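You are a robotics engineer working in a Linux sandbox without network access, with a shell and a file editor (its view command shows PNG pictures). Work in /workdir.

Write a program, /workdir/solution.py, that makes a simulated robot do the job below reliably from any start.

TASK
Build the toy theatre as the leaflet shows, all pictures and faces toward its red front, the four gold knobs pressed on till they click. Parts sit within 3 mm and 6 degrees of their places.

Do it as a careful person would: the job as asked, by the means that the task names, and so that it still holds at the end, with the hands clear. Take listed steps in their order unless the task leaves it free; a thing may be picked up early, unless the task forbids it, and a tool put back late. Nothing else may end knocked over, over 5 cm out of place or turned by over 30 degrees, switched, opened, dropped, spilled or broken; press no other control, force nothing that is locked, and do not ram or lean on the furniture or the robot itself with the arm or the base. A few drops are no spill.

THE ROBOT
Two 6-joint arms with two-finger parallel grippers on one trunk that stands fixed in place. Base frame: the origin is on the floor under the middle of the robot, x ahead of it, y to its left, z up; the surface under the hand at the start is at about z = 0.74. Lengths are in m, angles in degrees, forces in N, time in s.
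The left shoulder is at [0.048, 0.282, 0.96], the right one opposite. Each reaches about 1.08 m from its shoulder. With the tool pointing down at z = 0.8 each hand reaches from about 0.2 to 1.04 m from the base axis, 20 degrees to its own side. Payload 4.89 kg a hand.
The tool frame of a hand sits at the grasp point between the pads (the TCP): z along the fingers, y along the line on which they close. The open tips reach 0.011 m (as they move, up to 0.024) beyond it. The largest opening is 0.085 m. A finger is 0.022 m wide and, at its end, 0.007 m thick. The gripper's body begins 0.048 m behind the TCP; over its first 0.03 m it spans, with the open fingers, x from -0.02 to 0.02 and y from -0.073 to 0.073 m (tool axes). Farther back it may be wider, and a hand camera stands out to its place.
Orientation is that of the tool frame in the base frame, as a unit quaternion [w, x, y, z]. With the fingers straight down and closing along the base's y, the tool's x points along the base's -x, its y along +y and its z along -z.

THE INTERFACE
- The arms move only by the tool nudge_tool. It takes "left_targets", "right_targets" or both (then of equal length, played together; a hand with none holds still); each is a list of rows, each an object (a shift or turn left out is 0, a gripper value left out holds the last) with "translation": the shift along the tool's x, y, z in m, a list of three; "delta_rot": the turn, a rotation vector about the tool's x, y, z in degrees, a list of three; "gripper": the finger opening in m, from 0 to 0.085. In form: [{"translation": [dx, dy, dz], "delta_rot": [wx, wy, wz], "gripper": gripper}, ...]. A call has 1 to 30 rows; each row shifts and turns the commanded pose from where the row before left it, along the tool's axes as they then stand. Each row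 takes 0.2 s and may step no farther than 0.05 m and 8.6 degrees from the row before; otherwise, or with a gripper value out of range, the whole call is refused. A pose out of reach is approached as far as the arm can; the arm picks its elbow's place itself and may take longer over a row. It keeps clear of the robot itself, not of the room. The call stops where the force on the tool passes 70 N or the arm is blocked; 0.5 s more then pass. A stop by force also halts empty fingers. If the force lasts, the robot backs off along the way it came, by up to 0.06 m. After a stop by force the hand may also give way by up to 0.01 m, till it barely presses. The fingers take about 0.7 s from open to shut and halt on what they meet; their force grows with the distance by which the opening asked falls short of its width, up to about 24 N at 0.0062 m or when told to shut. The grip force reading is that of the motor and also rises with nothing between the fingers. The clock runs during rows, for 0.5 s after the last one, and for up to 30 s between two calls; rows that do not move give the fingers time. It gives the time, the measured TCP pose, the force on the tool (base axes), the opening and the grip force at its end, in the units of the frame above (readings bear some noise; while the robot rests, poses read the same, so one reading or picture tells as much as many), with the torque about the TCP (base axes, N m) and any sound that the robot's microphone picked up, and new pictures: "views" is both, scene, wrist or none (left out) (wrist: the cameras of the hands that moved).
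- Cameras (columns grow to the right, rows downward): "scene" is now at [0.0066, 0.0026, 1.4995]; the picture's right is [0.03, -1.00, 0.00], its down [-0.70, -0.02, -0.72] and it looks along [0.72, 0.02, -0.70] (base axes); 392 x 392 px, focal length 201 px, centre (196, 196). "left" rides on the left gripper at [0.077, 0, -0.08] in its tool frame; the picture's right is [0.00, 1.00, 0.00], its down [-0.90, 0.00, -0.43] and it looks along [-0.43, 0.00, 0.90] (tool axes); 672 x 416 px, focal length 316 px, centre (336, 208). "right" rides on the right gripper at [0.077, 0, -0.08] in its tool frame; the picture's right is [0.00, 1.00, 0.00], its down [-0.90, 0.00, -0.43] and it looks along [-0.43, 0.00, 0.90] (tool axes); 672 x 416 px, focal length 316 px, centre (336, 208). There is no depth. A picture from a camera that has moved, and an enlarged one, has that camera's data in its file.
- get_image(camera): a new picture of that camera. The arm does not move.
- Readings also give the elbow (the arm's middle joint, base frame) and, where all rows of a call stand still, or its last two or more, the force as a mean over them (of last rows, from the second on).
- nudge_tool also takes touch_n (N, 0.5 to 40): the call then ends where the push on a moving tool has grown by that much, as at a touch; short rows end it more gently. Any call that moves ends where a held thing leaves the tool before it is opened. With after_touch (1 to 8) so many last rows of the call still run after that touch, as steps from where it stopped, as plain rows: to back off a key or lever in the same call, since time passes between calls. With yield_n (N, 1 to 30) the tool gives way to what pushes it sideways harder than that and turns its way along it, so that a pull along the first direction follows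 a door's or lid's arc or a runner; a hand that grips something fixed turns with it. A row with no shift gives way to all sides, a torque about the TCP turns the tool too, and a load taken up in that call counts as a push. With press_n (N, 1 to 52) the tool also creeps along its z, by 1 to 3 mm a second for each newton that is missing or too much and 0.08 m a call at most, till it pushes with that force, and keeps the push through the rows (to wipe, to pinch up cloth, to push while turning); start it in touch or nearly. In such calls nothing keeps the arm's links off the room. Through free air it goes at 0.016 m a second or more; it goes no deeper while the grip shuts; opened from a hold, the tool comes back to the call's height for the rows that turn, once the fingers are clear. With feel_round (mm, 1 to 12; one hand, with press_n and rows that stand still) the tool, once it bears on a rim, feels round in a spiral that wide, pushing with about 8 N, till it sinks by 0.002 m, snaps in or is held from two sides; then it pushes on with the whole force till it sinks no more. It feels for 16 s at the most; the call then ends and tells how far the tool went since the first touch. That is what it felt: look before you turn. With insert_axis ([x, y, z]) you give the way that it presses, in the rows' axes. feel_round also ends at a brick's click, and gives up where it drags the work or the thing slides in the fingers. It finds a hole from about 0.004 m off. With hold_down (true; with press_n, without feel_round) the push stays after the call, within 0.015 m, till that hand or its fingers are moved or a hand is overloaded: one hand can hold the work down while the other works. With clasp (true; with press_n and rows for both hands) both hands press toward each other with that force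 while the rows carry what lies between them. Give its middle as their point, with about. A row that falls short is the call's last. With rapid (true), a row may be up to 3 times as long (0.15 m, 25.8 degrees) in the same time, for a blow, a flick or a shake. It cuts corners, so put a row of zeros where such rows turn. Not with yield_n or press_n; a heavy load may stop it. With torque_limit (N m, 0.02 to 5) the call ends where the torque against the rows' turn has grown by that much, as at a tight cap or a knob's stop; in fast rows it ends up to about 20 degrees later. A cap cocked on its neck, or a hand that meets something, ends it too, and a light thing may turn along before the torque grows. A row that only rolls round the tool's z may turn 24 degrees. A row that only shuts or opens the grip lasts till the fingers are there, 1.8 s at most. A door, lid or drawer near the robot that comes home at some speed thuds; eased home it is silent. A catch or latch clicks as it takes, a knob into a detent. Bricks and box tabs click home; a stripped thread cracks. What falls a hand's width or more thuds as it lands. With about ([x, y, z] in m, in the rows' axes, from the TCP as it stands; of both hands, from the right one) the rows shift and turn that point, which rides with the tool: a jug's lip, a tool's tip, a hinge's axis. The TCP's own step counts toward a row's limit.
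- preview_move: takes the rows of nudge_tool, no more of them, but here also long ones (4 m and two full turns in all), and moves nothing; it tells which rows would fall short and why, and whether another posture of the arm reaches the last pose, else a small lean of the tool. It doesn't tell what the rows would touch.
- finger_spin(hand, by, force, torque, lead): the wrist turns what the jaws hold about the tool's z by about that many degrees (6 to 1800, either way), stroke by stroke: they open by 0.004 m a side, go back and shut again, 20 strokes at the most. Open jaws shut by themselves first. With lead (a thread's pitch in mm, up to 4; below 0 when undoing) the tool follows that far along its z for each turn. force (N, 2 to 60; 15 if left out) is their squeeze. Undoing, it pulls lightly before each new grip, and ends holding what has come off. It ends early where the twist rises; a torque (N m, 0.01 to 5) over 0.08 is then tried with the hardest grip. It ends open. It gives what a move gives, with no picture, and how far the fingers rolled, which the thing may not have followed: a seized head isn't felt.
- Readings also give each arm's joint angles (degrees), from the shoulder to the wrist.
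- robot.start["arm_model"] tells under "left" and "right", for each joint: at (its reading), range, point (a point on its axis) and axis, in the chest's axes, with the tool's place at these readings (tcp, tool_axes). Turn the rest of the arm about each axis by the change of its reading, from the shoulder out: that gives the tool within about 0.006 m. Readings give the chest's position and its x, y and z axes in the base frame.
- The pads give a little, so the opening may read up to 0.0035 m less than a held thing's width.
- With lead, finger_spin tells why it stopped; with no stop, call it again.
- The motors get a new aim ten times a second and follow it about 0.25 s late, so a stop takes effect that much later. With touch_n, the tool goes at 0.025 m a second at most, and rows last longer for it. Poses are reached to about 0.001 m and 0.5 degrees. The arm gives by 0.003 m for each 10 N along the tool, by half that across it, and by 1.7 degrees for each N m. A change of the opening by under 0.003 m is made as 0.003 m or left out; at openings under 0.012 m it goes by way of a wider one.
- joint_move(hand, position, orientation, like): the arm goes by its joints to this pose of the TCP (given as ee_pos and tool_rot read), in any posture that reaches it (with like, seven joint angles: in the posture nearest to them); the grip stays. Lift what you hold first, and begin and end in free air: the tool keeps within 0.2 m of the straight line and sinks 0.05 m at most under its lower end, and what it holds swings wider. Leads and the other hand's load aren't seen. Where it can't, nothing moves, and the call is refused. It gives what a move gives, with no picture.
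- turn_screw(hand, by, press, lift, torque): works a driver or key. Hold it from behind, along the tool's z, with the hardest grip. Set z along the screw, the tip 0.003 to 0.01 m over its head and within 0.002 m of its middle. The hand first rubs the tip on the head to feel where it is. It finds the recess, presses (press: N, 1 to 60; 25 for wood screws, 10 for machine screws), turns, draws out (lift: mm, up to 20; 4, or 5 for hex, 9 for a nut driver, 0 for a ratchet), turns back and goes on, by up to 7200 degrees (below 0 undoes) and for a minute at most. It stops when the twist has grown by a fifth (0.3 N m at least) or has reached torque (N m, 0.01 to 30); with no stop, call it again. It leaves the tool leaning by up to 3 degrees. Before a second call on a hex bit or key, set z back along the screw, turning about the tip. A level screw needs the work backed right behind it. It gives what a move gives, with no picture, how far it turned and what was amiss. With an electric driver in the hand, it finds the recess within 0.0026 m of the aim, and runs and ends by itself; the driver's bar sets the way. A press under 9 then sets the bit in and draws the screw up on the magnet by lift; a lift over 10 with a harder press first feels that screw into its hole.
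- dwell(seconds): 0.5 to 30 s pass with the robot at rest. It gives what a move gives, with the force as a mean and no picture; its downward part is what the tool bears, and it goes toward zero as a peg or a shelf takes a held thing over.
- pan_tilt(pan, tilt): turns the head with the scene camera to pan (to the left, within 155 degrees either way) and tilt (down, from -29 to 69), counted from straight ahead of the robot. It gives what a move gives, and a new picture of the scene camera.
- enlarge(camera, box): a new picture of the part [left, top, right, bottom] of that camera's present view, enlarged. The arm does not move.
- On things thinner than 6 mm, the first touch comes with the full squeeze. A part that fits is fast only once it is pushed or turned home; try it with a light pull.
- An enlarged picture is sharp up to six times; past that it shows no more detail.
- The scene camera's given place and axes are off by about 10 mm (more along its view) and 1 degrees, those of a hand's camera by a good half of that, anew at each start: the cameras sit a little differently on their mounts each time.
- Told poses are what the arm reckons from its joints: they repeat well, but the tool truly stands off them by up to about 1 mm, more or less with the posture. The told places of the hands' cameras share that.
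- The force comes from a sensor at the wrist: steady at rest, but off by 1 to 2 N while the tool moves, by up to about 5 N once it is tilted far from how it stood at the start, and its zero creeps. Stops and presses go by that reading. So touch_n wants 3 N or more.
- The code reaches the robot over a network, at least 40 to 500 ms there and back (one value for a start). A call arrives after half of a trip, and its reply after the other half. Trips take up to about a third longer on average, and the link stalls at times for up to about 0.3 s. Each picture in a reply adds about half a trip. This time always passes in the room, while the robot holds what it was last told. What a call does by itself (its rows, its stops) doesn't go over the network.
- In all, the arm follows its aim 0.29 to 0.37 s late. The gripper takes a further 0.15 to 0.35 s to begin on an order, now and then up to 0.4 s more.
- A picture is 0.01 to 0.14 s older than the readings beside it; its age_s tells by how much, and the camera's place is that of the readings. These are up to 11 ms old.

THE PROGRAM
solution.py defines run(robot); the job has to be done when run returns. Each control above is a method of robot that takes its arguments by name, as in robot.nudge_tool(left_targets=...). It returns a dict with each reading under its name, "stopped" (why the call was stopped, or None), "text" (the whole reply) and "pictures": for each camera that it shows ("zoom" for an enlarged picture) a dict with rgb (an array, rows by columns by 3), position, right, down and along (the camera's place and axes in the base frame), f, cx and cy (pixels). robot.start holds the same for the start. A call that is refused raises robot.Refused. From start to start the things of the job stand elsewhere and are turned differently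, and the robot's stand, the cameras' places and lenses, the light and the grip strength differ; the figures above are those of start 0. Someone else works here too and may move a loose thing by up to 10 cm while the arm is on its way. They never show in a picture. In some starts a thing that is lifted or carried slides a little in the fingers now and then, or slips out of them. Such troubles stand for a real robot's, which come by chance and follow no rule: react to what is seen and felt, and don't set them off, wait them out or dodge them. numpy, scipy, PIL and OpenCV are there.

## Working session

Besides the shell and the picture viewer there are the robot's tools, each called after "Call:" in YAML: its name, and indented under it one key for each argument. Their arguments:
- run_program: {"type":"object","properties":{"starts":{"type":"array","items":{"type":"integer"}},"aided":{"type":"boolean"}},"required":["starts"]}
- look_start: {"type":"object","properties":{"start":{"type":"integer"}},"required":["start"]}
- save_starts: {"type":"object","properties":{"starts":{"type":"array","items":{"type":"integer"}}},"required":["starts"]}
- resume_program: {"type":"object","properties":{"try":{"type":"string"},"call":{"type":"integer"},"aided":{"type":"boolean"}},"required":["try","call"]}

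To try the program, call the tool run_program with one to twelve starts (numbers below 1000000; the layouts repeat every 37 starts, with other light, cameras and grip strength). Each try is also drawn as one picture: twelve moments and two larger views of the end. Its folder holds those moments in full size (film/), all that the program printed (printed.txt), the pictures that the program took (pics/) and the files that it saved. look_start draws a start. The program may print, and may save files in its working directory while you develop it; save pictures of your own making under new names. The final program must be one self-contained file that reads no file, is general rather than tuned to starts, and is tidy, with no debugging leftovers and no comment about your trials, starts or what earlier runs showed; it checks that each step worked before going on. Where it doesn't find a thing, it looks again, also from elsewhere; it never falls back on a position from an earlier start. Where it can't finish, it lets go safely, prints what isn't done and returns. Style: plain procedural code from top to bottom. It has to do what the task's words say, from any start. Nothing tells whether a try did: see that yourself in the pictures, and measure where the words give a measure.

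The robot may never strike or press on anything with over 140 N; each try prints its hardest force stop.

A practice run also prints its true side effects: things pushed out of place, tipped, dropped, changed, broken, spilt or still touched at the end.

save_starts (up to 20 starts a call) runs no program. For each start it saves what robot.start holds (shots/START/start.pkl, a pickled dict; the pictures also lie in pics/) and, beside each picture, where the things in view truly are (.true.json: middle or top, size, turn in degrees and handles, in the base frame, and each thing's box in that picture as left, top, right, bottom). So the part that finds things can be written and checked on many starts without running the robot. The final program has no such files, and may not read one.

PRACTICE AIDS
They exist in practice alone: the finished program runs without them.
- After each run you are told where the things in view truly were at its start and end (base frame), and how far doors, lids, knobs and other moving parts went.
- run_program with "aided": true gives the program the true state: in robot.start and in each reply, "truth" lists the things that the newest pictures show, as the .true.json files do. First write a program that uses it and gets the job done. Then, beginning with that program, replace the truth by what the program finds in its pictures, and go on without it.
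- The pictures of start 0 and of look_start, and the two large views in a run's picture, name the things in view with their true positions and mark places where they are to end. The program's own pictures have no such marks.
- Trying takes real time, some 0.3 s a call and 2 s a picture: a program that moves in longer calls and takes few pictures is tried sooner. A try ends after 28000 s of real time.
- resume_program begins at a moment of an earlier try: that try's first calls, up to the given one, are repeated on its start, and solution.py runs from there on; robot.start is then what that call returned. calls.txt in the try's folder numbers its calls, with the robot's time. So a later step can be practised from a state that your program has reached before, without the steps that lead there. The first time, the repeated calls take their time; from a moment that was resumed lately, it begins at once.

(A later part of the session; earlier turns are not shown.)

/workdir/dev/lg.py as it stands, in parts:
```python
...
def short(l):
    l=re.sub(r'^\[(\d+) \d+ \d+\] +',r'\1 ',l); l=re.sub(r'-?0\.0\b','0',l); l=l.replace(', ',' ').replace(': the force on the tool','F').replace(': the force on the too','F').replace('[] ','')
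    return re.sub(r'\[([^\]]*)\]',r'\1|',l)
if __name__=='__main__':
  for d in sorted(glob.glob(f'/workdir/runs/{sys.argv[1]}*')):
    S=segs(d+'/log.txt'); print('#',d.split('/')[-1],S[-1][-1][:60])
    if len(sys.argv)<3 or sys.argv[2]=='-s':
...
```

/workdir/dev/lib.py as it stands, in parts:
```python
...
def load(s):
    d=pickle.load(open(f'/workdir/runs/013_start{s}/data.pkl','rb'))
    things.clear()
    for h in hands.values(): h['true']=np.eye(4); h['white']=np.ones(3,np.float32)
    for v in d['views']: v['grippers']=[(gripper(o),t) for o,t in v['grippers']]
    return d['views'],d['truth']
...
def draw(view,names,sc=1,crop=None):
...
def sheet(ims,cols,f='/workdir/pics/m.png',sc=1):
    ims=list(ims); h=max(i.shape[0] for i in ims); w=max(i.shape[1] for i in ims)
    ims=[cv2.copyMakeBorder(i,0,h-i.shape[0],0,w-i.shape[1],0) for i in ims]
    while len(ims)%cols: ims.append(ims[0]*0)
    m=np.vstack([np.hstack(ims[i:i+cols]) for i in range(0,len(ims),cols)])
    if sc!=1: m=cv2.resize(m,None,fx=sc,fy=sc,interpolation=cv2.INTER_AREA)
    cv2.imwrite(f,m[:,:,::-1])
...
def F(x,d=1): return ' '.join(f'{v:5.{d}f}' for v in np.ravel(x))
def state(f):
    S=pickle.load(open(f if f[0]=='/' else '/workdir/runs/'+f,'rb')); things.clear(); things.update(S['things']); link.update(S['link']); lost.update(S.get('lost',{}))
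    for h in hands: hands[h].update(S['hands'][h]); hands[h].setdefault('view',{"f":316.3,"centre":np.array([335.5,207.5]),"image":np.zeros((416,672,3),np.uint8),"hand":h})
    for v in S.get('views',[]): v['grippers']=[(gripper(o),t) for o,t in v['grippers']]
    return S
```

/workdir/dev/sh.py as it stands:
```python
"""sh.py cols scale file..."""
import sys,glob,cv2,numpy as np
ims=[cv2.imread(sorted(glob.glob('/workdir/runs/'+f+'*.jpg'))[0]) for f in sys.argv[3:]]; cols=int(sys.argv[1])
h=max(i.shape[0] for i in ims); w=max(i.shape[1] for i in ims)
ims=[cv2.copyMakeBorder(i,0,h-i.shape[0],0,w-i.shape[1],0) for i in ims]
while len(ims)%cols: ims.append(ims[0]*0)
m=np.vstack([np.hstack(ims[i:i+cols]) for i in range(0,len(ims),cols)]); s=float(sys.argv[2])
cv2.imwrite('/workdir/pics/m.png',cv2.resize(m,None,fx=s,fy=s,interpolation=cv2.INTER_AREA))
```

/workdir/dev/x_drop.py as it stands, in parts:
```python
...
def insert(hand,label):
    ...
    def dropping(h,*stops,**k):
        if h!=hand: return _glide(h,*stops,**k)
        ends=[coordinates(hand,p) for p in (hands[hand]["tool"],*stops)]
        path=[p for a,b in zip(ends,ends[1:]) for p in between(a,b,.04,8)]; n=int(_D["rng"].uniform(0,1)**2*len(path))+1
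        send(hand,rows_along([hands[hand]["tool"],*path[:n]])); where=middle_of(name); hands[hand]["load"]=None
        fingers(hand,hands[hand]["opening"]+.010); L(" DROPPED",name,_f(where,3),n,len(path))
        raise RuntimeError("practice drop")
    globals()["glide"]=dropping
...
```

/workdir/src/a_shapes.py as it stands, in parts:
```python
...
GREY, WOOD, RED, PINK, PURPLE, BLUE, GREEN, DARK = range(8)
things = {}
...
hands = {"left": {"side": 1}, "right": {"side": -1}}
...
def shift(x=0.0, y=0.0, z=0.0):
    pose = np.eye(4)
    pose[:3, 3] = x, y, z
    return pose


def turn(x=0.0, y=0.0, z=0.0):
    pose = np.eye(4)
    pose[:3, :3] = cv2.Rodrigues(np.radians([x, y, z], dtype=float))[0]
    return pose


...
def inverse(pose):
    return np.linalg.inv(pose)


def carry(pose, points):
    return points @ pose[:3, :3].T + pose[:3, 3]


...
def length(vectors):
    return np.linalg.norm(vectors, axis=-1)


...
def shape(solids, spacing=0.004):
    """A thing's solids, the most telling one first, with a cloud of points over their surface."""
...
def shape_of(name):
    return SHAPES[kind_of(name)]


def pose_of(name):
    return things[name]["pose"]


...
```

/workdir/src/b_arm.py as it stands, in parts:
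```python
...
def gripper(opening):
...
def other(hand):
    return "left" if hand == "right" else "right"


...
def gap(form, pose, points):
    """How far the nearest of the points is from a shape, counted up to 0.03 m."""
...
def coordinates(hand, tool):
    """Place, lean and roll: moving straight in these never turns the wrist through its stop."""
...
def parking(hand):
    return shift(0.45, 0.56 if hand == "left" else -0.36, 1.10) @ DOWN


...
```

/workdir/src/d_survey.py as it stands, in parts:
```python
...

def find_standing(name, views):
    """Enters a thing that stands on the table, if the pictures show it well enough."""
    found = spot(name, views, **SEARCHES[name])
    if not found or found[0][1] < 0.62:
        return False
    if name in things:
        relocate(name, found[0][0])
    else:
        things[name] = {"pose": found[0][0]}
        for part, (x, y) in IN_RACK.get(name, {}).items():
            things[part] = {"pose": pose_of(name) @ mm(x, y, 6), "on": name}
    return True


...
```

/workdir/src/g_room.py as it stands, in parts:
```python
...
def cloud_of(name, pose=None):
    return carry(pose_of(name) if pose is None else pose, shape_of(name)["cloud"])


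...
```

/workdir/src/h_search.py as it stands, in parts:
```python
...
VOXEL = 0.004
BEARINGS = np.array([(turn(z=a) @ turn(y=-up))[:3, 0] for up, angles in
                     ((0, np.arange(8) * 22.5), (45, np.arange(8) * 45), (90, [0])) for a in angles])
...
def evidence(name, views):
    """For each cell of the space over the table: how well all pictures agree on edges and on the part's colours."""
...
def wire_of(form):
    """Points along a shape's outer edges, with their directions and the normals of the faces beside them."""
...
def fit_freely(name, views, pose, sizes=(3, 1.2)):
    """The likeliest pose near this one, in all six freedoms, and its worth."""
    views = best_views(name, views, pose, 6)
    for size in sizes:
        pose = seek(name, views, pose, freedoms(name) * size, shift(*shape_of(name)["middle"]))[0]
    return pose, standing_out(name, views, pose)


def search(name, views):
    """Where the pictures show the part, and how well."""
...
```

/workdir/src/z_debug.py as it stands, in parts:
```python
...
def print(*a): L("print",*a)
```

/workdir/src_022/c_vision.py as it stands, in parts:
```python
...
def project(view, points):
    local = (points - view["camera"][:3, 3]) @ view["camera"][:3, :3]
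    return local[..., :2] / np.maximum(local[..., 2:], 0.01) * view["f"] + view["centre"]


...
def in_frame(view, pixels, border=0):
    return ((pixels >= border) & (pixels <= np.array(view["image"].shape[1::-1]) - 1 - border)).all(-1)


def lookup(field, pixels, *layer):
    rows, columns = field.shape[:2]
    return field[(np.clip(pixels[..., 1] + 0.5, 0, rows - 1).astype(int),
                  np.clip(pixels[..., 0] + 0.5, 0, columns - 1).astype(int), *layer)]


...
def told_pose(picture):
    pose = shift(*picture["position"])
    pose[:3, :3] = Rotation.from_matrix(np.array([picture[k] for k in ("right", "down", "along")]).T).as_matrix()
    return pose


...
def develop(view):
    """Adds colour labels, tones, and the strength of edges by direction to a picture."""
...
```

```bash
cd /workdir/dev; cat > lr.py <<'EOF'
"""lr.py RUN [from to]: only the lines that matter for recovery"""
import sys,glob,re
from lg import short
lo,hi=(int(sys.argv[2]),int(sys.argv[3])) if len(sys.argv)>3 else (0,1e9)
for d in sorted(glob.glob(f'/workdir/runs/{sys.argv[1]}*')):
    print('#',d.split('/')[-1]); told={}
    for l in open(d+'/log.txt').read().splitlines():
        m=re.match(r'\[(\d+) ',l)
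        if m and not lo<=int(m[1])<=hi or 'print' in l or 'practice' in l: continue
        if re.search(r'!!|DROPPED|enter|not found|hand over|put back|put down|GAVE|loose|shallow|rror',l) or (len(sys.argv)>3 and re.search('==|search|plan|grip|stop|look |short|in hand|meas',l)):
            t=short(l).replace("{'fallen': True}",'fallen').replace("{'fallen': False}",'standing').replace("'","")
            t=re.sub(r'\([a-z ]+ ([-\d. ]+)\|\)',lambda m:'' if max(abs(float(x)) for x in m[1].split())>25 or max(abs(float(x)) for x in m[1].split())<1.6 else 'err '+m[1],t)
            k=t.split(' ',1)[-1]; told[k]=told.get(k,0)+1
            if told[k]<3 or len(sys.argv)>3: print(t[:150])
EOF
python3 lr.py 023_start39; python3 lr.py 023_start40;python3 lr.py 023_start43
```

```text
# 023_start39
67 put down 0.83 -0.445| -60 tilt 0 lean 12.0
86 put down 0.71 -0.37| 110 tilt 0 lean 0
104 put down 0.905 -0.445| -75.0 tilt 0 lean 12.0
123 put down 0.68 0.2| 105.0 tilt 0 lean 12.0
141 !! take_hold the fingers missed the knob 3
187 enter knob 3 standing 0.745 0.484 0.75| up 0 0 1.0| low 0 
308 DROPPED queen 0.777 -0.115 0.855| 15 16
362 enter queen {on: stage seat: queen done: False} 0.777 -0.115 0.794| up 0 0 1.0| low 26.3 
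431 DROPPED apple tree 0.847 0.244 0.873| 3 25
587 not found apple tree
587 !! fetch the part for the apple tree was not found
676 enter apple tree fallen 0.669 -0.029 0.765| up 0.97 -0.03 0.25| low 0 
684 !! take_hold the fingers missed the apple tree
840 not found apple tree
840 !! fetch the part for the apple tree was not found
1284 GAVE UP apple tree
1300 DROPPED fir 0.73 -0.138 0.923| 26 28
1454 not found fir
1454 !! fetch the part for the fir was not found
1606 not found fir
1606 !! fetch the part for the fir was not found
2209 GAVE UP fir
# 023_start40
67 put down 0.62 0.215| 90 tilt 0 lean 0
132 DROPPED wizard 0.775 -0.218 0.91| 8 15
188 enter wizard fallen 0.81 -0.248 0.764| up 0.91 0 0.41| low 0.4 
188 !! take_up no hand can get at the wizard where it lies
214 !! take_up no hand can get at the wizard where it lies
318 GAVE UP wizard
364 DROPPED hill 0.803 0.306 0.871| 3 17
438 enter hill fallen 0.777 0.31 0.759| up 0 1.0 0| low 17.0 
438 plan hill left lean 0 worth 0.70 w 50.5 loose shallow
450 hand over from left
531 DROPPED apple tree 0.879 0.288 0.898| 2 17
580 enter apple tree {on: left rack seat: None done: True} 0.876 0.288 0.8| up 0 0.1 0.99| low 6.5 
679 DROPPED curtain 2 0.827 -0.204 1.011| 9 22
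729 enter curtain 2 fallen 0.774 -0.224 0.753| up 0.02 0.99 -0.17| low 0 
729 plan curtain 2 right lean 1 worth 0.88 w 40 loose
740 hand over from right
811 !! look_at the post 1 is not where it was
863 enter back bar standing 0.647 -0.253 0.745| up 0 0 1.0| low 0 
907 enter post 1 {on: right rack seat: None done: True} 0.831 -0.181 0.828| up -0.12 0.01 0.99| low 5.9 
921 DROPPED post 2 0.839 -0.24 0.894| 1 17
995 enter post 2 {on: right rack seat: None done: True} 0.838 -0.239 0.827| up 0 0.01 1.0| low 5.7 
1060 !! look_at the post 1 is not where it was
1136 enter post 1 {on: right rack seat: None done: True} 0.831 -0.181 0.828| up 0 -0.12 0.99| low 6.2 
1247 enter post 1 {on: right rack seat: None done: True} 0.831 -0.181 0.828| up 0.02 -0.12 0.99| low 6.1 
1325 enter post 1 {on: right rack seat: None done: True} 0.831 -0.181 0.828| up -0.08 -0.09 0.99| low 5.9 
1403 enter post 1 {on: right rack seat: None done: True} 0.83 -0.18 0.828| up 0.11 0.05 0.99| low 6.4 
1481 enter post 1 {on: right rack seat: None done: True} 0.831 -0.18 0.827| up -0.03 0.12 0.99| low 5.9 
1537 enter post 1 {on: right rack seat: None done: True} 0.83 -0.18 0.828| up 0.12 0.03 0.99| low 6.1 
1615 enter post 1 {on: right rack seat: None done: True} 0.831 -0.18 0.828| up 0.02 0.12 0.99| low 5.9 
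1619 GAVE UP front right post
# 023_start43
126 DROPPED queen 0.765 -0.346 0.841| 1 16
182 enter queen standing 0.764 -0.347 0.768| up 0 0 1.0| low 0 
299 DROPPED apple tree 0.552 0.276 0.864| 1 14
351 enter apple tree {on: left rack seat: None done: True} 0.56 0.275 0.8| up 0 -0.1 0.99| low 6.7 
396 DROPPED fir 0.556 0.225 0.875| 5 10
448 enter fir fallen 0.516 0.167 0.758| up 0.01 0.96 0.29| low 0 
448 plan fir right lean 0 worth 0.97 w 43 loose
458 hand over from right
572 DROPPED backdrop 0.632 0.316 0.881| 1 10
624 enter backdrop {on: left rack seat: None done: True} 0.628 0.317 0.808| up 0 0.1 0.99| low 6.3 
694 DROPPED post 2 0.578 -0.152 0.9| 5 8
746 enter post 2 fallen 0.578 -0.152 0.822| up 0 0 1.0| low 0 
882 DROPPED gable 0.452 0.01 0.964| 7 9
934 enter gable standing 0.452 0.01 0.766| up 0 0 1.0| low 0 
1056 DROPPED knob 2 0.37 0.322 0.882| 3 22
1108 enter knob 2 fallen 0.343 0.146 0.749| up 0.98 0 -0.17| low 0 
1118 put down 0.345 0.245| 0 tilt 90 lean 10
1169 enter knob 2 fallen 0.332 0.243 0.749| up 0.99 0 -0.13| low 0 
1179 put down 0.345 0.365| 0 tilt 90 lean 7.0
1220 enter knob 2 fallen 0.334 0.364 0.749| up 0.99 0 -0.12| low 0 
1230 put down 0.33 0.41| 0 tilt 90 lean 7.0
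1270 enter knob 2 fallen 0.318 0.408 0.749| up 1.0 0 -0.09| low 0 
1281 put down 0.345 0.41| 0 tilt 90 lean 5.0
1321 enter knob 2 fallen 0.334 0.409 0.749| up 0.99 0 -0.15| low 0 
1332 put down 0.33 0.365| 0 tilt 90 lean 9.0
1376 enter knob 2 fallen 0.319 0.364 0.749| up 1.0 0 -0.1| low 0 
1395 put down 0.345 0.365| 0 tilt 90 lean 6.0
1439 enter knob 2 fallen 0.334 0.365 0.749| up 0.99 0 -0.13| low 0 
1460 !! travel no free way for the right hand
1534 enter knob 2 fallen 0.334 0.364 0.749| up 0.99 0 -0.14| low -0.3 err -0.3 -1.7 -0.1
1543 put down 0.36 0.365| 0 tilt 90 lean 20
1584 enter knob 2 fallen 0.349 0.366 0.749| up 1.0 0 -0.01| low 0 
1594 put down 0.33 0.41| 0 tilt 90 lean 0
1634 enter knob 2 fallen 0.319 0.411 0.749| up 0.99 0 -0.13| low 0 
1644 put down 0.345 0.35| 0 tilt 90 lean 20
1686 enter knob 2 fallen 0.335 0.349 0.749| up 1.0 0 -0.04| low -0.1 
1696 put down 0.33 0.395| 0 tilt 90 lean 3.0
1737 enter knob 2 fallen 0.321 0.395 0.749| up 1.0 0 -0.01| low 0 
1747 put down 0.345 0.395| 0 tilt 90 lean 1.0
1787 enter knob 2 fallen 0.334 0.395 0.749| up 1.0 0 -0.08| low -0.2 
1799 put down 0.33 0.35| 0 tilt 90 lean 5.0
1839 enter knob 2 fallen 0.32 0.349 0.749| up 1.0 0 -0.03| low 0 
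1860 put down 0.345 0.41| 0 tilt 90 lean 2.0
1902 enter knob 2 fallen 0.335 0.41 0.749| up 0.99 0 -0.13| low 0 
1923 !! travel no free way for the right hand
2001 enter knob 2 fallen 0.335 0.41 0.749| up 0.99 0 -0.15| low 0 
2096 enter knob 2 fallen 0.335 0.41 0.749| up 0.99 0 -0.11| low -0.1 err -0.1 -1.6 0.1
2107 put down 0.33 0.365| 0 tilt 90 lean 19.0
2147 enter knob 2 fallen 0.318 0.364 0.749| up 0.99 0 -0.12| low -0.1 
2159 put down 0.345 0.365| 0 tilt 90 lean 19.0
2199 enter knob 2 fallen 0.334 0.364 0.749| up 1.0 0 -0.09| low -0.1 
2210 put down 0.33 0.41| 0 tilt 90 lean 5.0
2250 enter knob 2 fallen 0.32 0.407 0.749| up 0.99 0 -0.11| low 0 
2261 put down 0.345 0.41| 0 tilt 90 lean 7.0
2301 enter knob 2 fallen 0.334 0.407 0.749| up 0.99 0 -0.14| low -0.1 
2311 put down 0.33 0.365| 0 tilt 90 lean 9.0
2351 enter knob 2 fallen 0.318 0.363 0.749| up 0.99 0 -0.11| low 0 
2361 put down 0.345 0.365| 0 tilt 90 lean 7.0
2401 enter knob 2 fallen 0.335 0.364 0.749| up 1.0 0 -0.04| low -0.1 
2410 !! take_hold the fingers missed the knob 2
2484 enter knob 2 fallen 0.334 0.364 0.749| up 1.0 0 0.01| low -0.1 
2496 put down 0.33 0.41| 0 tilt 90 lean 11.0
2536 enter knob 2 fallen 0.319 0.411 0.749| up 0.99 0 -0.13| low -0.1 
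2546 put down 0.345 0.29| 0 tilt 90 lean 32.0
2598 enter knob 2 fallen 0.335 0.288 0.749| up 1.0 0 -0.02| low 0 
2609 put down 0.33 0.395| 0 tilt 90 lean 1.0
2649 enter knob 2 fallen 0.318 0.391 0.749| up 1.0 0 -0.1| low 0 
2660 put down 0.345 0.395| 0 tilt 90 lean 18.0
2704 enter knob 2 fallen 0.334 0.394 0.749| up 1.0 0 0.01| low 0.1 
2715 put down 0.33 0.35| 0 tilt 90 lean 11.0
2760 enter knob 2 fallen 0.321 0.349 0.749| up 1.0 0 -0.04| low 0 
2771 put down 0.345 0.35| 0 tilt 90 lean 14.0
2811 enter knob 2 fallen 0.334 0.347 0.749| up 0.99 0 -0.1| low -0.2 
2823 put down 0.33 0.395| 0 tilt 90 lean 18.0
2863 enter knob 2 fallen 0.319 0.395 0.749| up 1.0 0 0.02| low 0.1 
2874 put down 0.345 0.395| 0 tilt 90 lean 1.0
2921 enter knob 2 fallen 0.335 0.392 0.749| up 1.0 0 0.03| low 0 
2921 !! work_on the front left knob gets no nearer to its seat
2991 enter knob 2 fallen 0.335 0.392 0.749| up 0.9 0 -0.43| low 0 
3012 GAVE UP front left knob
```

```bash
cd /workdir/dev; python3 lr.py 023_start37 519 590; python3 lr.py 023_start39 431 590;  python3 lr.py 023_start39 1300 1460; ls ../runs/023_start39 | grep -E '^[nev]' | head -30; ls ../runs/023_start39/pics | wc -l
```

```text
# 023_start37
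519 stop:  heard: thud| 0.765 -0.1876 1.0204| 0.4 -0.1 -0.7|
519 DROPPED curtain 1 0.767 -0.187 0.96| 4 15
521 -- look again
547 search curtain 1 6v 0.68 0.691 -0.142 0.869| up -0.13 0.22 -0.97|
569 search curtain 1 12v 1.08 0.801 -0.32 0.812| up -0.02 -0.06 1.0|
588 search curtain 1 11v 1.14 0.802 -0.32 0.813| up 0.01 -0.03 1.0|
588 enter curtain 1 fallen 0.801 -0.32 0.813| up 0.01 -0.05 1.0| low 7.3 
588 == left curtain
588 !! take_up no hand can get at the curtain 1 where it lies
590 -- look again
# 023_start39
431 DROPPED apple tree 0.847 0.244 0.873| 3 25
435 -- look again
461 search apple tree 6v 0.58 0.91 0.252 0.783| up -0.91 -0.38 0.14|
483 search apple tree 12v 0.71 0.909 0.272 0.778| up -0.89 -0.38 0.25|
502 search apple tree 17v 0.66 0.742 -0.01 0.803| up 0.04 0.01 1.0|
524 search apple tree 18v 0.71 0.909 0.273 0.779| up -0.88 -0.39 0.26|
543 search apple tree 17v 0.73 0.918 0.266 0.775| up 0.77 0.61 0.19|
565 search apple tree 23v 0.77 0.915 0.252 0.778| up 0.75 0.62 0.21|
587 not found apple tree
587 == apple tree
587 !! fetch the part for the apple tree was not found
589 -- look again
# 023_start39
1300 stop:  heard: thud| 0.7304 -0.1386 0.961| 0.8 -0.4 -0.7|
1300 DROPPED fir 0.73 -0.138 0.923| 26 28
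1305 -- look again
1331 search fir 6v 0.56 0.917 0.27 0.776| up 0.91 -0.31 -0.28|
1353 search fir 12v 0.83 0.904 0.267 0.792| up -0.83 -0.35 0.44|
1372 search fir 17v 1.20 0.775 -0.16 0.769| up -0.02 1.0 0|
1394 search fir 18v 0.85 0.914 0.258 0.777| up 0.95 -0.27 -0.17|
1413 search fir 17v 1.20 0.775 -0.161 0.768| up 0.03 1.0 0|
1435 search fir 18v 0.84 0.912 0.262 0.781| up 0.94 -0.22 -0.26|
1454 not found fir
1454 == fir
1454 !! fetch the part for the fir was not found
1456 -- look again
e0187.pkl
e0362.pkl
e0676.pkl
end.pkl
n0587.pkl
n0840.pkl
n0989.pkl
n1138.pkl
n1284.pkl
n1454.pkl
n1606.pkl
n1758.pkl
n1908.pkl
n2060.pkl
n2209.pkl
v0028.pkl
v0171.pkl
v0340.pkl
v0461.pkl
v0613.pkl
v0714.pkl
v0866.pkl
v1015.pkl
v1164.pkl
v1331.pkl
v1480.pkl
v1632.pkl
v1784.pkl
v1934.pkl
v2086.pkl
1104
```

```bash
cd /workdir/dev; ls ../runs/023_start39/pics | sed -n '1,6p;330,340p'; python3 - <<'EOF'
exec(open('/workdir/dev/lib.py').read())
S=state('023_start39/n0587.pkl'); V=S['views']; print(len(V), lost)
c=np.array([0.792,0.269,0.76])
ims=[]
for v in V:
    p=project(v,c)
    if in_frame(v,p,5):
        s=int(.24*v['f']/length(c-v['camera'][:3,3])); ims.append(cv2.resize(cv2.getRectSubPix(v['image'],(s,s),tuple(map(float,p))),(330,330),interpolation=cv2.INTER_CUBIC))
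sheet(ims[:8],4)
EOF
```

```text
000_left.json
000_left.png
000_right.json
000_right.png
000_scene.json
000_scene.png
1567_zoom.png
1570_zoom.json
1570_zoom.png
1573_zoom.json
1573_zoom.png
1578_zoom.json
1578_zoom.png
1581_zoom.json
1581_zoom.png
1584_zoom.json
1584_zoom.png
6 {'knob 3': array([0.707, 0.395, 0.75 ]), 'queen': array([ 0.777, -0.115,  0.855]), 'apple tree': array([0.847, 0.244, 0.873])}
```

View /workdir/pics/m.png

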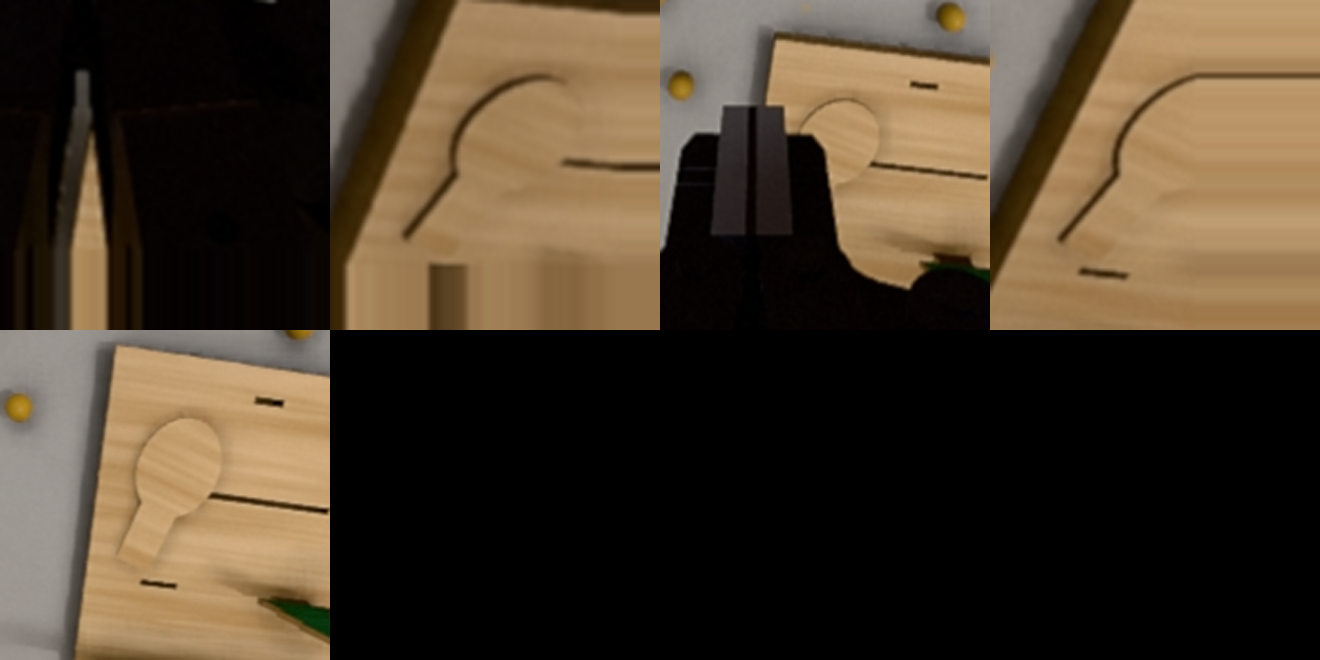

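```bash
cd /workdir/dev; cat rd.py; cat >> lib.py <<'EOF'

def crops(V,c,size=.24,n=4,px=330,names=()):
    out=[]
    for v in V:
        p=project(v,c)
        if in_frame(v,p,15) and lookup(develop(v)['labels'],p)!=DARK or in_frame(v,p,15) and v['f']>400:
            s=int(size*v['f']/length(c-v['camera'][:3,3])); im=draw(v,names) if names else v['image']
            out.append((min(p[0],672-p[0],p[1],416-p[1],s/2)+s/50,cv2.resize(cv2.getRectSubPix(im,(s,s),tuple(map(float,p))),(px,px),interpolation=cv2.INTER_CUBIC)))
    out=[o[1] for o in sorted(out,key=lambda o:-o[0])[:n]]
    return out+[np.zeros((px,px,3),np.uint8)]*(n-len(out))
def pics(run,lo,hi):
    import json; V=[]
    for f in sorted(glob.glob(f'/workdir/runs/{run}/pics/*.json'),key=lambda f:int(os.path.basename(f).split('_')[0])):
        k=int(os.path.basename(f).split('_')[0])
        if lo<=k<=hi and 'true' not in f and 'scene' not in f:
            j=json.load(open(f)); V.append((k,j,f))
    return V
EOF
python3 - <<'EOF'
exec(open('/workdir/dev/lib.py').read())
print([ (k,f[-14:]) for k,j,f in pics('023_start39',430,600)]); print(pics('023_start39',430,600)[-1][1])
ims=[]
S=state('023_start37/v0547.pkl'); ims+=crops(S['views'],np.array([0.727,-0.194,0.814]),.3,2)
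S=state('023_start39/v1331.pkl'); ims+=crops(S['views'],np.array([0.774,-0.159,0.768]),.3,2)
S=state('023_start40/e0188.pkl'); ims+=crops(S['views'],np.array([0.81,-0.248,0.764]),.2,2)
S=state('023_start40/e0907.pkl'); ims+=crops(S['views'],np.array([0.831,-0.181,0.828]),.26,2)
sheet(ims,4)
EOF
```

```text
exec(open('/workdir/dev/lib.py').read())
from collections import Counter
FS=sorted(glob.glob('/workdir/runs/020*/d0*.pkl'))
def why(hand,tool,o,around,name):
    if spare_reach(hand,tool,.05)<.005: return 'reach'
    if lowest(tool,o)<TABLE+.0005: return 'floor'
    w=[(gap(gripper(o),tool,(lambda c:c[c[:,2]>lowest(tool,o)-.001])(cloud_of(n))),n) for n in things if n!=name]
    g,n=min(w); return f'{n}' if g<.002 else 'other'
for k in map(int,sys.argv[1:]):
    S=state(FS[k]); V=S['views']; name=S['name']; link['tried']=[]
    enter(name,V[6:],pickle.load(open(f'gt_{k:02d}.pkl','rb')))
    pose=pose_of(name); around={h:obstacles(h,[name],True) for h in hands}; print(k,name)
    for width,pinch0 in PINCHES[kind_of(name)]:
        pinch,wide=pose@pinch0,max(width+12,26)/1000; C=Counter()
        for tool,off,frame in pinch_tools(width,pinch):
            contacts = carry(inverse(tool) @ pinch, np.outer((-1, 1), (0, width / 2000, 0)))
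            bite = min(fingertip(width / 1000) - contacts[:, 2].max(), 0.009 - np.abs(contacts[:, 0]).max())
            aligned = frame @ turn(x=-off * (width < 12)) @ inverse(frame) @ pose
            if bite<.0003: C['bite']+=1
            elif gap(gripper(width / 1000), tool, cloud_of(name, aligned)) < -0.002: C['self shut']+=1
            elif min(gap(gripper(wide), above(tool, up), cloud_of(name)) for up in (0, 0.015, 0.03)) < 0.002: C['self open']+=1
            else:
                for h in hands: C['ok%.0f'%(round(tilt(tool@DOWN)/10)*10) if ease(h,tool,wide,rise_over(name,tool),around[h])>-.5 else why(h,tool,wide,around[h],name)]+=1
        print('  ',width,F(pinch0[:3,3]*1000,0),dict(C))
    if kind_of(name) in STANDS:
        T=loose_takes(name); spots=free_spots(name,theatre_site(),count=5); print([F(s[:2,3],2) for s in spots]); C=Counter()
        for t in T:
            for g in [p for s in spots for p in turned(name,s)]:
                tool=g@inverse(t['hold'])
                if tool[2,2]<-.53: C['ok' if ease(t['hand'],tool,openings(t['width'])[1],.05,around[t['hand']])>-.5 else why(t['hand'],tool,openings(t['width'])[1],around[t['hand']],name)]+=1
        print(C)
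[(430, '/430_zoom.json'), (434, '/434_left.json'), (435, '/435_zoom.json'), (439, '/439_left.json'), (450, '/450_left.json'), (451, '/451_zoom.json'), (454, '/454_left.json'), (455, '/455_zoom.json'), (460, '/460_left.json'), (461, '/461_zoom.json'), (464, '/464_left.json'), (465, '/465_zoom.json'), (469, '/469_left.json'), (490, '/490_left.json'), (493, '493_right.json'), (496, '/496_left.json'), (499, '499_right.json'), (502, '/502_left.json'), (505, '505_right.json'), (512, '/512_zoom.json'), (516, '/516_zoom.json'), (519, '/519_zoom.json'), (524, '/524_zoom.json'), (527, '/527_zoom.json'), (530, '/530_zoom.json'), (536, '/536_zoom.json'), (539, '/539_zoom.json'), (542, '/542_zoom.json'), (547, '/547_zoom.json'), (550, '/550_zoom.json'), (556, '/556_zoom.json'), (559, '/559_zoom.json'), (562, '/562_zoom.json'), (567, '/567_zoom.json'), (570, '/570_zoom.json'), (573, '/573_zoom.json'), (579, '/579_zoom.json'), (582, '/582_zoom.json'), (585, '/585_zoom.json'), (590, '/590_zoom.json'), (593, '/593_zoom.json'), (599, '/599_zoom.json')]
{'position': [0.7578, 0.0733, 1.0925], 'right': [-0.122, 0.9925, -0.0047], 'down': [0.9211, 0.1149, 0.372], 'along': [0.3698, 0.0411, -0.9283], 'f': 316.3, 'cx': 336.0, 'cy': 208.0, 'age_s': 0.031}
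```

View /workdir/pics/m.png

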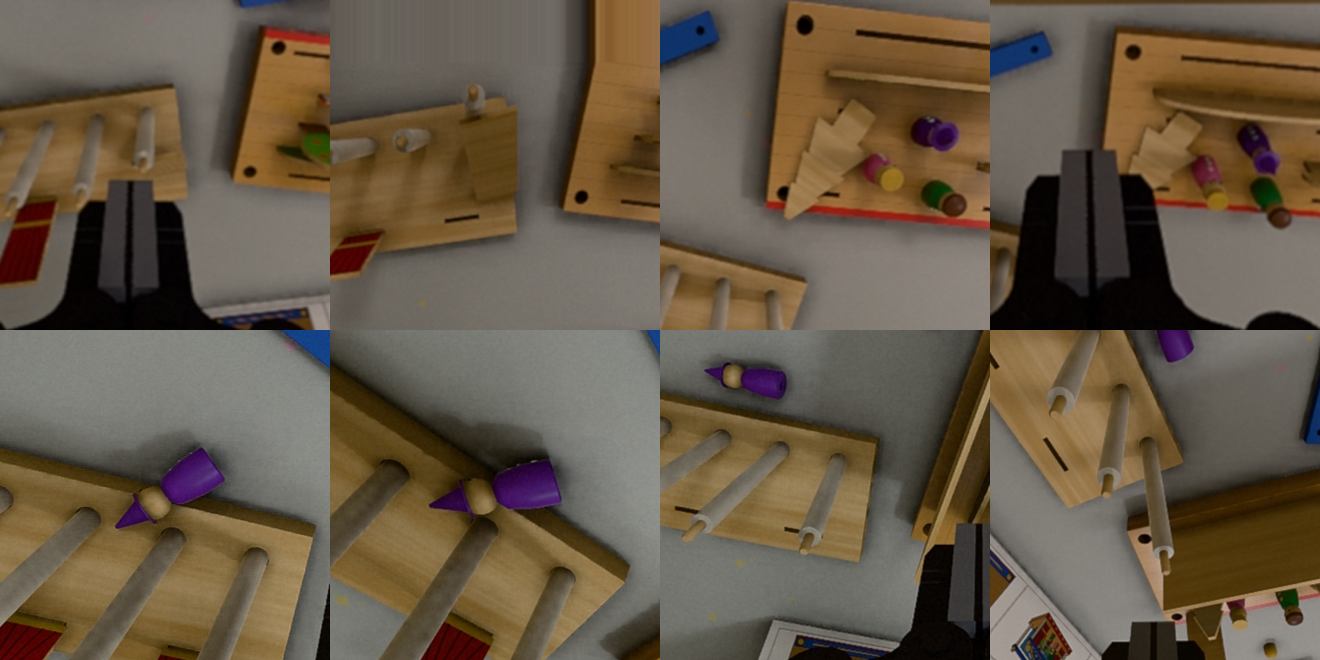

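```bash
cd /workdir/dev; mkdir -p cases; cat > mk.py <<'EOF'
"""mk.py RUN : search cases (overview + close views at the lost place, if any) from the drops of a run"""
exec(open('/workdir/dev/lib.py').read())
import re,json
def rebuild(run,V):
    "the pictures that follow the overview V, as views"
    P=pics(run,0,1e9); last=V[-1]['image']
    k0=next(i for i,(k,j,f) in enumerate(P) if 'zoom' not in f and np.allclose(j['along'],V[-1]['told'][:3,2],atol=2e-3) and np.array_equal(cv2.imread(f[:-5]+'.png')[:,:,::-1],last))
    out=[]; prev=None
    for k,j,f in P[k0+1:k0+31]:
        if 'zoom' not in f: break
        out.append((k,j,f))
    W=[]; hand='left'
    for i,(k,j,f) in enumerate(out):
        if i and k-out[i-1][0]>=5 and out[i-1][0]-out[i-2][0]<5 if i>1 else False: pass
        told=told_pose(j); fits={h:np.abs((told@inverse(hands[h]['mount']))[2,1]) for h in hands}
        W.append((told,j,cv2.imread(f[:-5]+'.png')[:,:,::-1].copy(),min(fits,key=fits.get)))
    R=[]
    for told,j,im,h in W:
        tool=told@inverse(hands[h]['mount'])
        R.append({'hand':h,'told':told,'camera':told@hands[h]['true'],'f':j['f'],'centre':np.array([j['cx'],j['cy']])-.5,'image':im,'grippers':[(0,tool if x==h else parking(x)) for x in hands]})
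    return R
for d in sorted(glob.glob(f'/workdir/runs/{sys.argv[1]}*')):
    run=d.split('/')[-1]; log=open(d+'/log.txt').read()
    for m in re.finditer(r'\[(\d+) [^\n]*DROPPED ([a-z 0-9]+?) \[',log):
        c,name=int(m[1]),m[2]; vf=min(f for f in glob.glob(d+'/v*.pkl') if int(f[-8:-4])>c)
        S=state(vf); R=rebuild(run,S['views']); S=pickle.load(open(vf,'rb'))
        ef=sorted(f for f in glob.glob(d+'/e0*.pkl')+glob.glob(d+'/e[123]*.pkl') if c<int(f[-8:-4])<c+100); E=pickle.load(open(ef[0],'rb')) if ef else None
        S.update(name=name,more=R,gt=E['pose'] if E and E['name']==name else None)
        pickle.dump(S,open(f'cases/{run[:3]}_{run[9:]}_{c:04d}.pkl','wb')); print(run,c,name,''.join(v['hand'][0] for v in R),S['gt'] is not None)
EOF
python3 mk.py 023
```

```text
023_start37 100 wizard rlrlll True
023_start37 195 hill rlrrrl True
023_start37 343 fir lllrr True
023_start37 519 curtain 1 rlrlrrrllrl True
023_start38 128 queen rlrrrr True
023_start38 243 hill rlrrrr True
023_start38 447 fir rlrrll True
023_start38 566 curtain 1 rlrlrr True
023_start38 725 post 1 rrrrrlrrrlrl True
023_start38 934 back bar rrrrrl True
023_start38 1108 knob 2 lrrrrlrlrlrrllrllrrrrrrrrlrrrl False
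023_start39 308 queen rrllrr True
023_start39 431 apple tree llrlrllllrlllrrrrrllllllrlrlll False
023_start39 1300 fir rllrrlrrlrrlrllrrrrrlrllrlllrl False
023_start40 132 wizard rlllrr True
023_start40 364 hill rrllrrlrlllr True
023_start40 531 apple tree lllll True
023_start40 679 curtain 2 rlrlll True
023_start40 921 post 2 rlrllllrllrl True
023_start43 126 queen rrrlrr True
023_start43 299 apple tree rrlrlr True
023_start43 396 fir rrrlrr True
023_start43 572 backdrop rrlrrr True
023_start43 694 post 2 llrrlr True
023_start43 882 gable rrrlrl True
023_start43 1056 knob 2 rlrlrl True
023_start44 336 queen lrrrll True
```

```bash
cd /workdir/dev; sed -n '488,492p;510,514p' ../runs/023_start39/calls.txt | cut -c1-160; cat ../runs/023_start39/pics/512_zoom.json; ls ../runs/023_start39/pics | grep true | head -2
```

```text
488 975.1 s nudge_tool
489 975.4 s enlarge
490 975.8 s preview_move
491 980.4 s nudge_tool
492 980.7 s enlarge
510 1033.5 s nudge_tool
511 1033.8 s enlarge
512 1034.2 s preview_move
513 1037.9 s nudge_tool
514 1038.2 s preview_move
{"position": [0.7464, 0.2547, 1.0855], "right": [0.1151, 0.9934, -0.0011], "down": [0.8965, -0.1034, 0.4307], "along": [0.4278, -0.0506, -0.9024], "f": 316.3, "cx": 336.0, "cy": 208.0, "age_s": 0.024}
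```

```bash
cd /workdir/dev; python3 - <<'EOF'
s=open('mk.py').read()
a=s.index("        if i and k-out"); b=s.index("    R=[]")
s=s[:a]+"""        if i and (k-out[i-1][0]>=5 and count>=2 or count==3): hand=other(hand); count=0
        count+=1; W.append((told_pose(j),j,cv2.imread(f[:-5]+'.png')[:,:,::-1].copy(),hand))
"""+s[b:]
s=s.replace("W=[]; hand='left'","W=[]; hand='left'; count=0")
open('mk.py','w').write(s)
EOF
python3 mk.py 023 | awk '{print $NF,$(NF-1)}' | tr '\n' ' '; cat > v13.py <<'EOF'
exec(open('/workdir/dev/lib.py').read())
def case(f):
    S=state('/workdir/dev/cases/'+f+'.pkl')
    for v in S['more']: v['grippers']=[(gripper(o),t) for o,t in v['grippers']]
    return S
def seedfit(f,c,yaw,rests):
    S=case(f); name=S['name']; V=S['views']+S['more']; F_=[]
    for r in rests:
        for a in yaw:
            p=shift(*c)@turn(z=a)@r@shift(*-shape_of(name)['middle']); F_.append(fit_freely(name,V,p))
    p,w=max(F_,key=lambda x:x[1]); p,w=fit_freely(name,V,p,(1,.5)); print(f,name,[round(x[1],2) for x in F_],round(w,2),F(carry(p,shape_of(name)['middle']),3),F(p[2,:3],2),'overview only',round(fit_freely(name,S['views'],p,(.5,))[1],2))
    R=pickle.load(open('/workdir/dev/cases/'+f+'.pkl','rb')); R['gt']=p; pickle.dump(R,open('/workdir/dev/cases/'+f+'.pkl','wb'))
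    things[name]={'pose':p}; return crops(V,np.array(c),.25,2,names=[name])
if __name__=='__main__':
    ims=seedfit('023_39_0431',(0.792,0.269,0.76),(-114,66),[turn(x=90),turn(x=-90)])
    ims+=seedfit('023_39_1300',(0.774,-0.159,0.768),(56,-124),[turn(x=90),turn(x=-90)])
    ims+=seedfit('023_37_0519',(0.727,-0.194,0.814),(-76,104),[turn(x=a) for a in (30,-30,45,-45)])
    ims+=seedfit('023_38_1108',(0.945,0.024,0.75),(0,),[np.eye(4)])
    sheet(ims,4)
EOF
python3 v13.py
```

```text
True lllrrr True lllrrr True lllrr True lllrrrllrrr True lllrrr True lllrrr True lllrrr True lllrrr True lllrrrlllrrr True lllrrr False lllrrrlllrrrlllrrlllrrrlllrrrl True lllrrr False lllrrrlllrrlllrrrlllrrlllrrrll False lllrrrlllrrlllrrrlllrrlllrrrll True lllrrr True lllrrrlllrrr True lllrr True lllrrr True lllrrrlllrrr True lllrrr True lllrrr True lllrrr True lllrrr True lllrrr True lllrrr True lllrrr True lllrrr 023_39_0431 apple tree [np.float64(1.07), np.float64(0.63), np.float64(0.2), np.float64(0.62)] 1.1 0.791 0.270 0.760 -0.01  1.00 -0.00 overview only 0.42
023_39_1300 fir [np.float64(1.21), np.float64(0.54), np.float64(0.3), np.float64(0.83)] 1.27 0.774 -0.160 0.769  0.04  1.00  0.00 overview only 0.72
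023_37_0519 curtain 1 [np.float64(0.92), np.float64(0.28), np.float64(0.1), np.float64(0.5), np.float64(0.95), np.float64(0.39), np.float64(0.12), np.float64(0.51)] 0.89 0.726 -0.194 0.816  0.01  0.56  0.83 overview only 0.6
023_38_1108 knob 2 [np.float64(0.0)] 0.0 0.945 0.024 0.750  0.00  0.00  1.00 overview only 0.0
```

View /workdir/pics/m.png

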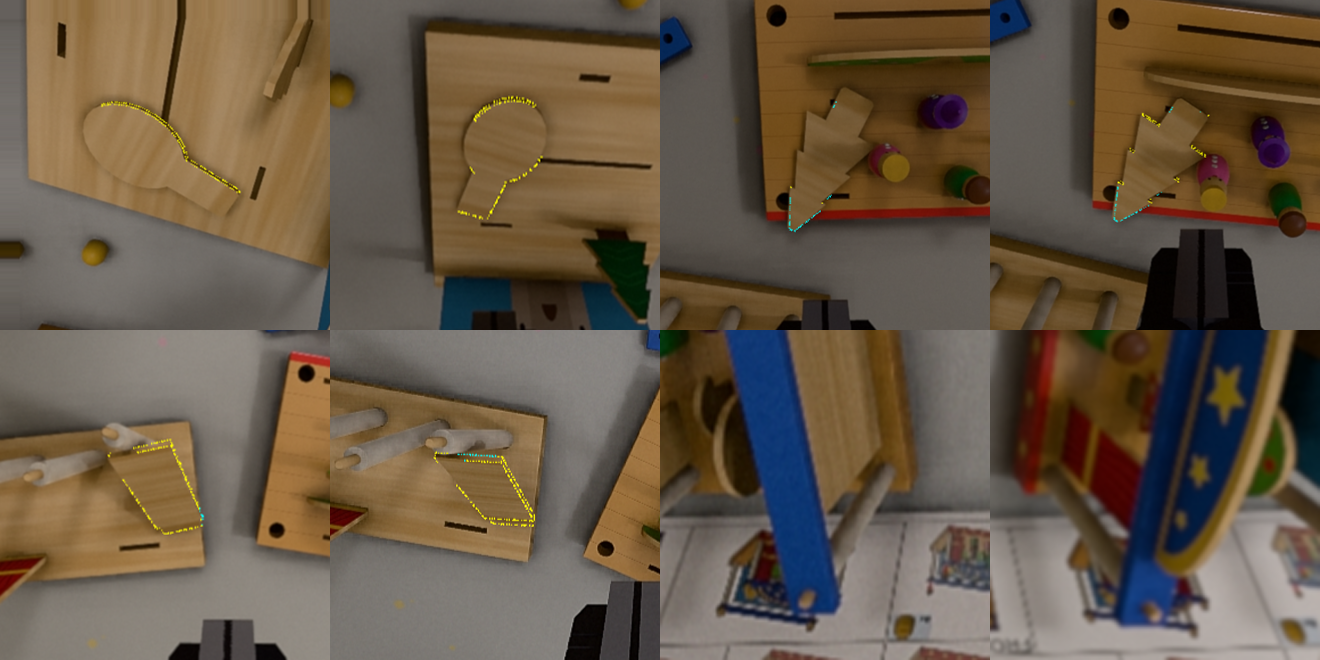

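```bash
cd /workdir/dev; cat > v14.py <<'EOF'
exec(open('/workdir/dev/v13.py').read().split("if __name__")[0])
ims=[]
for f,n in (('023_39_0431',6),('023_39_1300',6),('023_37_0519',6)):
    S=case(f); name=S['name']; form=shape_of(name); gt=S['gt']
    for V in (S['views'],S['views']+S['more'][:n]):
        t=time.time(); field,frame=evidence(name,V); wire=wire_of(form); P=inverse(frame)@gt; R=P[:3,:3]
        rim=wire[np.not_equal(*(wire[:, 2:] @ R[2] > 0.1).T)]
        c=(carry(P,rim[:,0])/VOXEL).round().astype(int); layer=np.abs(rim[:, 1] @ R.T @ BEARINGS.T).argmax(1)
        b=(carry(P,form['cloud'])/VOXEL).round().astype(int)
        print(f,len(V),'E',field[layer,c[:,0],c[:,1],c[:,2]].mean().round(),'C',field[-1][tuple(b.T)].mean().round(),f'{time.time()-t:.1f}s')
        m=b.mean(0).astype(int); z=slice(max(b[:,2].min(),0),b[:,2].max()+2)
        im=field[:-1].max(0)[max(m[0]-50,0):m[0]+50,max(m[1]-50,0):m[1]+50,z].max(2); cc=field[-1][max(m[0]-50,0):m[0]+50,max(m[1]-50,0):m[1]+50,m[2]]
        ims.append(cv2.resize(np.dstack([im*2.5,im*2.5,(cc+100.)]).clip(0,255).astype(np.uint8),(400,400),interpolation=0))
sheet(ims[::2]+ims[1::2],3)
EOF
python3 v14.py
```

```text
023_39_0431 6 E 50.0 C 0.0 4.6s
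023_39_0431 12 E 62.0 C 0.0 7.0s
023_39_1300 6 E 37.0 C -4.0 4.1s
023_39_1300 12 E 48.0 C -1.0 7.0s
023_37_0519 6 E 45.0 C -7.0 4.2s
023_37_0519 12 E 51.0 C -4.0 7.3s
```

View /workdir/pics/m.png

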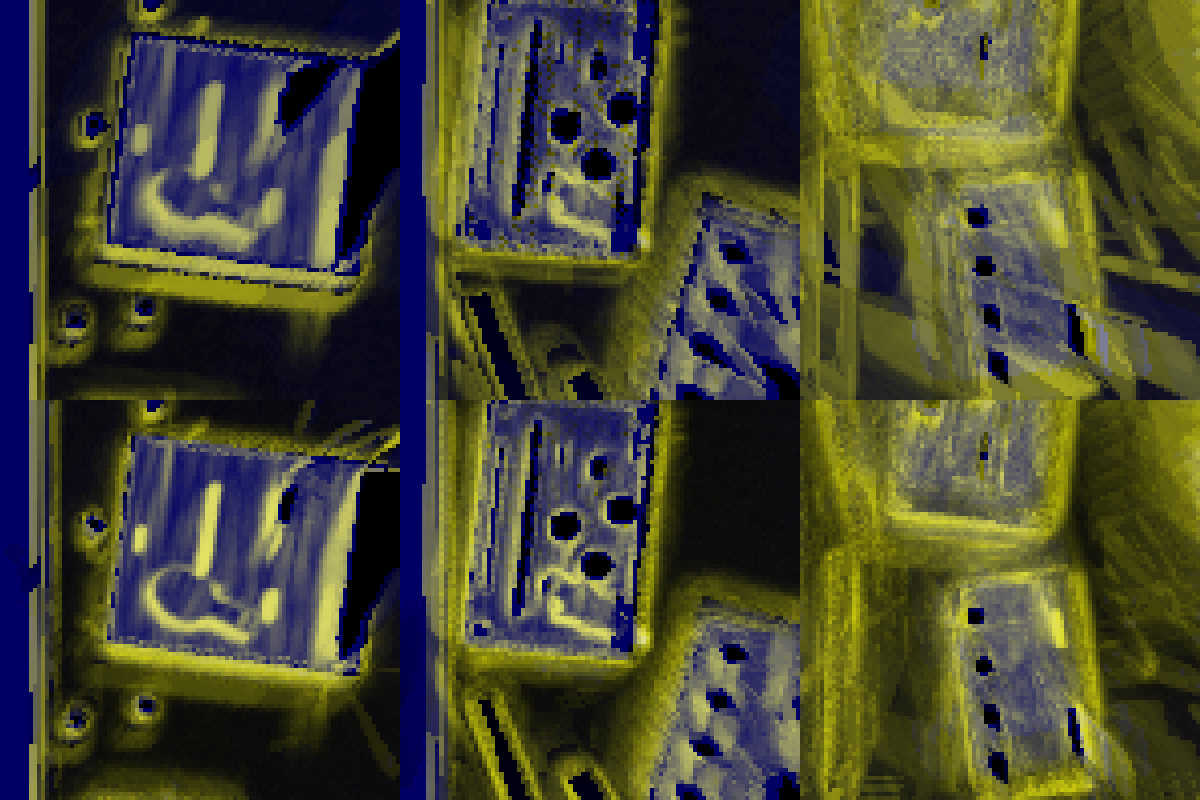

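```bash
cd /workdir/dev; python3 lr.py 023_start44 104 166 | grep -v search;  python3 lr.py 023_start39 132 142; python3 lr.py 023_start38 1372 1382; python3 lr.py 023_start44 392 420; ls ../runs/023_start44/o0{1,4}* ../runs/023_start39/o01[34]* ../runs/023_start38/o137* | xargs -n1 basename | tr '\n' ' '
```

```text
# 023_start44
104 look 0.99 -2.0 -1.4 0| 0 0 -0.3|
104 plan post 2 right lean 0 worth 0.99 w 14
108 look 0.83 -1.4 -0.5 -0.1| 0.2 0 0.2|
112 grip 14.0 0 0.3 0.6|
116 look 0.95 4.1 -1.5 0| 0 0 -4.8|
116 plan stage left lean 12 worth 0.96 w 5
120 look 0.90 0.2 -0.6 0| 0 0 0|
122 !! take_hold the fingers missed the stage
128 -- look again
156 == room
156 plan back bar right lean 55 worth -0.71 w 22
160 look 0.99 1.7 1.4 0| 0 0 -0.2|
164 !! take_hold the fingers missed the back bar
    raise RuntimeError(f"no place to put the {name} down")
RuntimeError: no place to put the queen down
# 023_start39
137 look 1.00 -0.4 0.2 0| 0 0 0|
141 !! take_hold the fingers missed the knob 3
# 023_start38
1372 search knob 2 18v 1.53 0.944 0.024 0.752| up 0.03 0 1.0|
1372 enter knob 2 standing 0.945 0.024 0.75| up 0 0 1.0| low 0 
1372 == front left knob
1372 plan knob 4 left lean 0 worth 0.75 w 18
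1376 look 0.99 -1.2 -0.8 0| 0 0 0|
1381 !! take_hold the fingers missed the knob 4
# 023_start44
392 search queen 12v 1.33 0.811 -0.118 0.777| up 0.74 0.66 -0.08|
392 enter queen fallen 0.811 -0.118 0.777| up 1.0 0 -0.09| low 26.0 
392 == queen
392 plan queen right lean 0 worth 0.97 w 24 loose
396 look 0.88 -0.1 0.2 -1.1| -0.4 0 0|
400 grip 23.6 0.7 0.5 1.3|
402 hand over from right
410 in hand 0.72 -0.8 0.4 1.0| -0.7 2.9 5.7| 
413 in hand 0.65 0 -0.9 0.4| -0.5 -0.2 -1.4| 
415 stop: row 9 (left)F changed  0.5306 0.017 1.0604| 1.6 -1.3 1.5|
415 short left 18.0 goal 0.526 0.008 1.046 -31.622 16.041 -24.418| at 0.531 0.017 1.06 -31.534 15.965 -24.719|
416 !! hand_over the left hand met something on its way to the queen
418 -- look again
    raise RuntimeError(f"no place to put the {name} down")
RuntimeError: no place to put the queen down
o1372_enterknob2.jpg o1376_lookknob4.jpg o0131_lookgreendoll.jpg o0137_lookknob3.jpg o0104_lookleftrack.jpg o0108_lookpost2.jpg o0116_lookrightrack.jpg o0120_lookstage.jpg o0160_lookbackbar.jpg o0410_handqueen.jpg o0413_handqueen.jpg 
```

```bash
cd /workdir/dev; python3 sh.py 1 0.9 023_start44/o0410 023_start44/o0413 023_start38/o0319; python3 - <<'EOF'
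exec(open('/workdir/dev/lib.py').read())
S=state('023_start44/i0413.pkl'); name='queen'
for h in hands: print(h,F(coordinates(h,hands[h]['tool']),3),hands[h]['opening'],'in doll axes',F((inverse(pose_of(name))@hands[h]['tool'])[:3,3]*1000),'z',F((inverse(pose_of(name))@hands[h]['tool'])[:3,2],2),'x',F((inverse(pose_of(name))@hands[h]['tool'])[:3,0],2))
G=carry(hands['right']['tool'],shape(gripper(.0236)['solids'],.004)['cloud'])
for d in (0,.01,.02,.03,.04): print(d,F([1000*gap(gripper(.0305),hands['left']['tool']@shift(z=d),c) for c in (G,cloud_of(name))]))
EOF
```

```text
left 0.538 0.030 1.083 -31.948 15.471 -22.785 0.034 in doll axes   0.5   0.7  71.0 z  0.00  0.01 -1.00 x  0.03 -1.00 -0.01
right 0.515 -0.013 1.044 49.891 -27.671 63.582 0.0236 in doll axes  17.8  -1.2  11.7 z -1.00  0.07  0.04 x -0.04  0.03 -1.00
0  16.5   5.7
0.01  11.7   5.3
0.02   4.6   4.2
0.03  -1.6   3.3
0.04  -2.1   2.4
```

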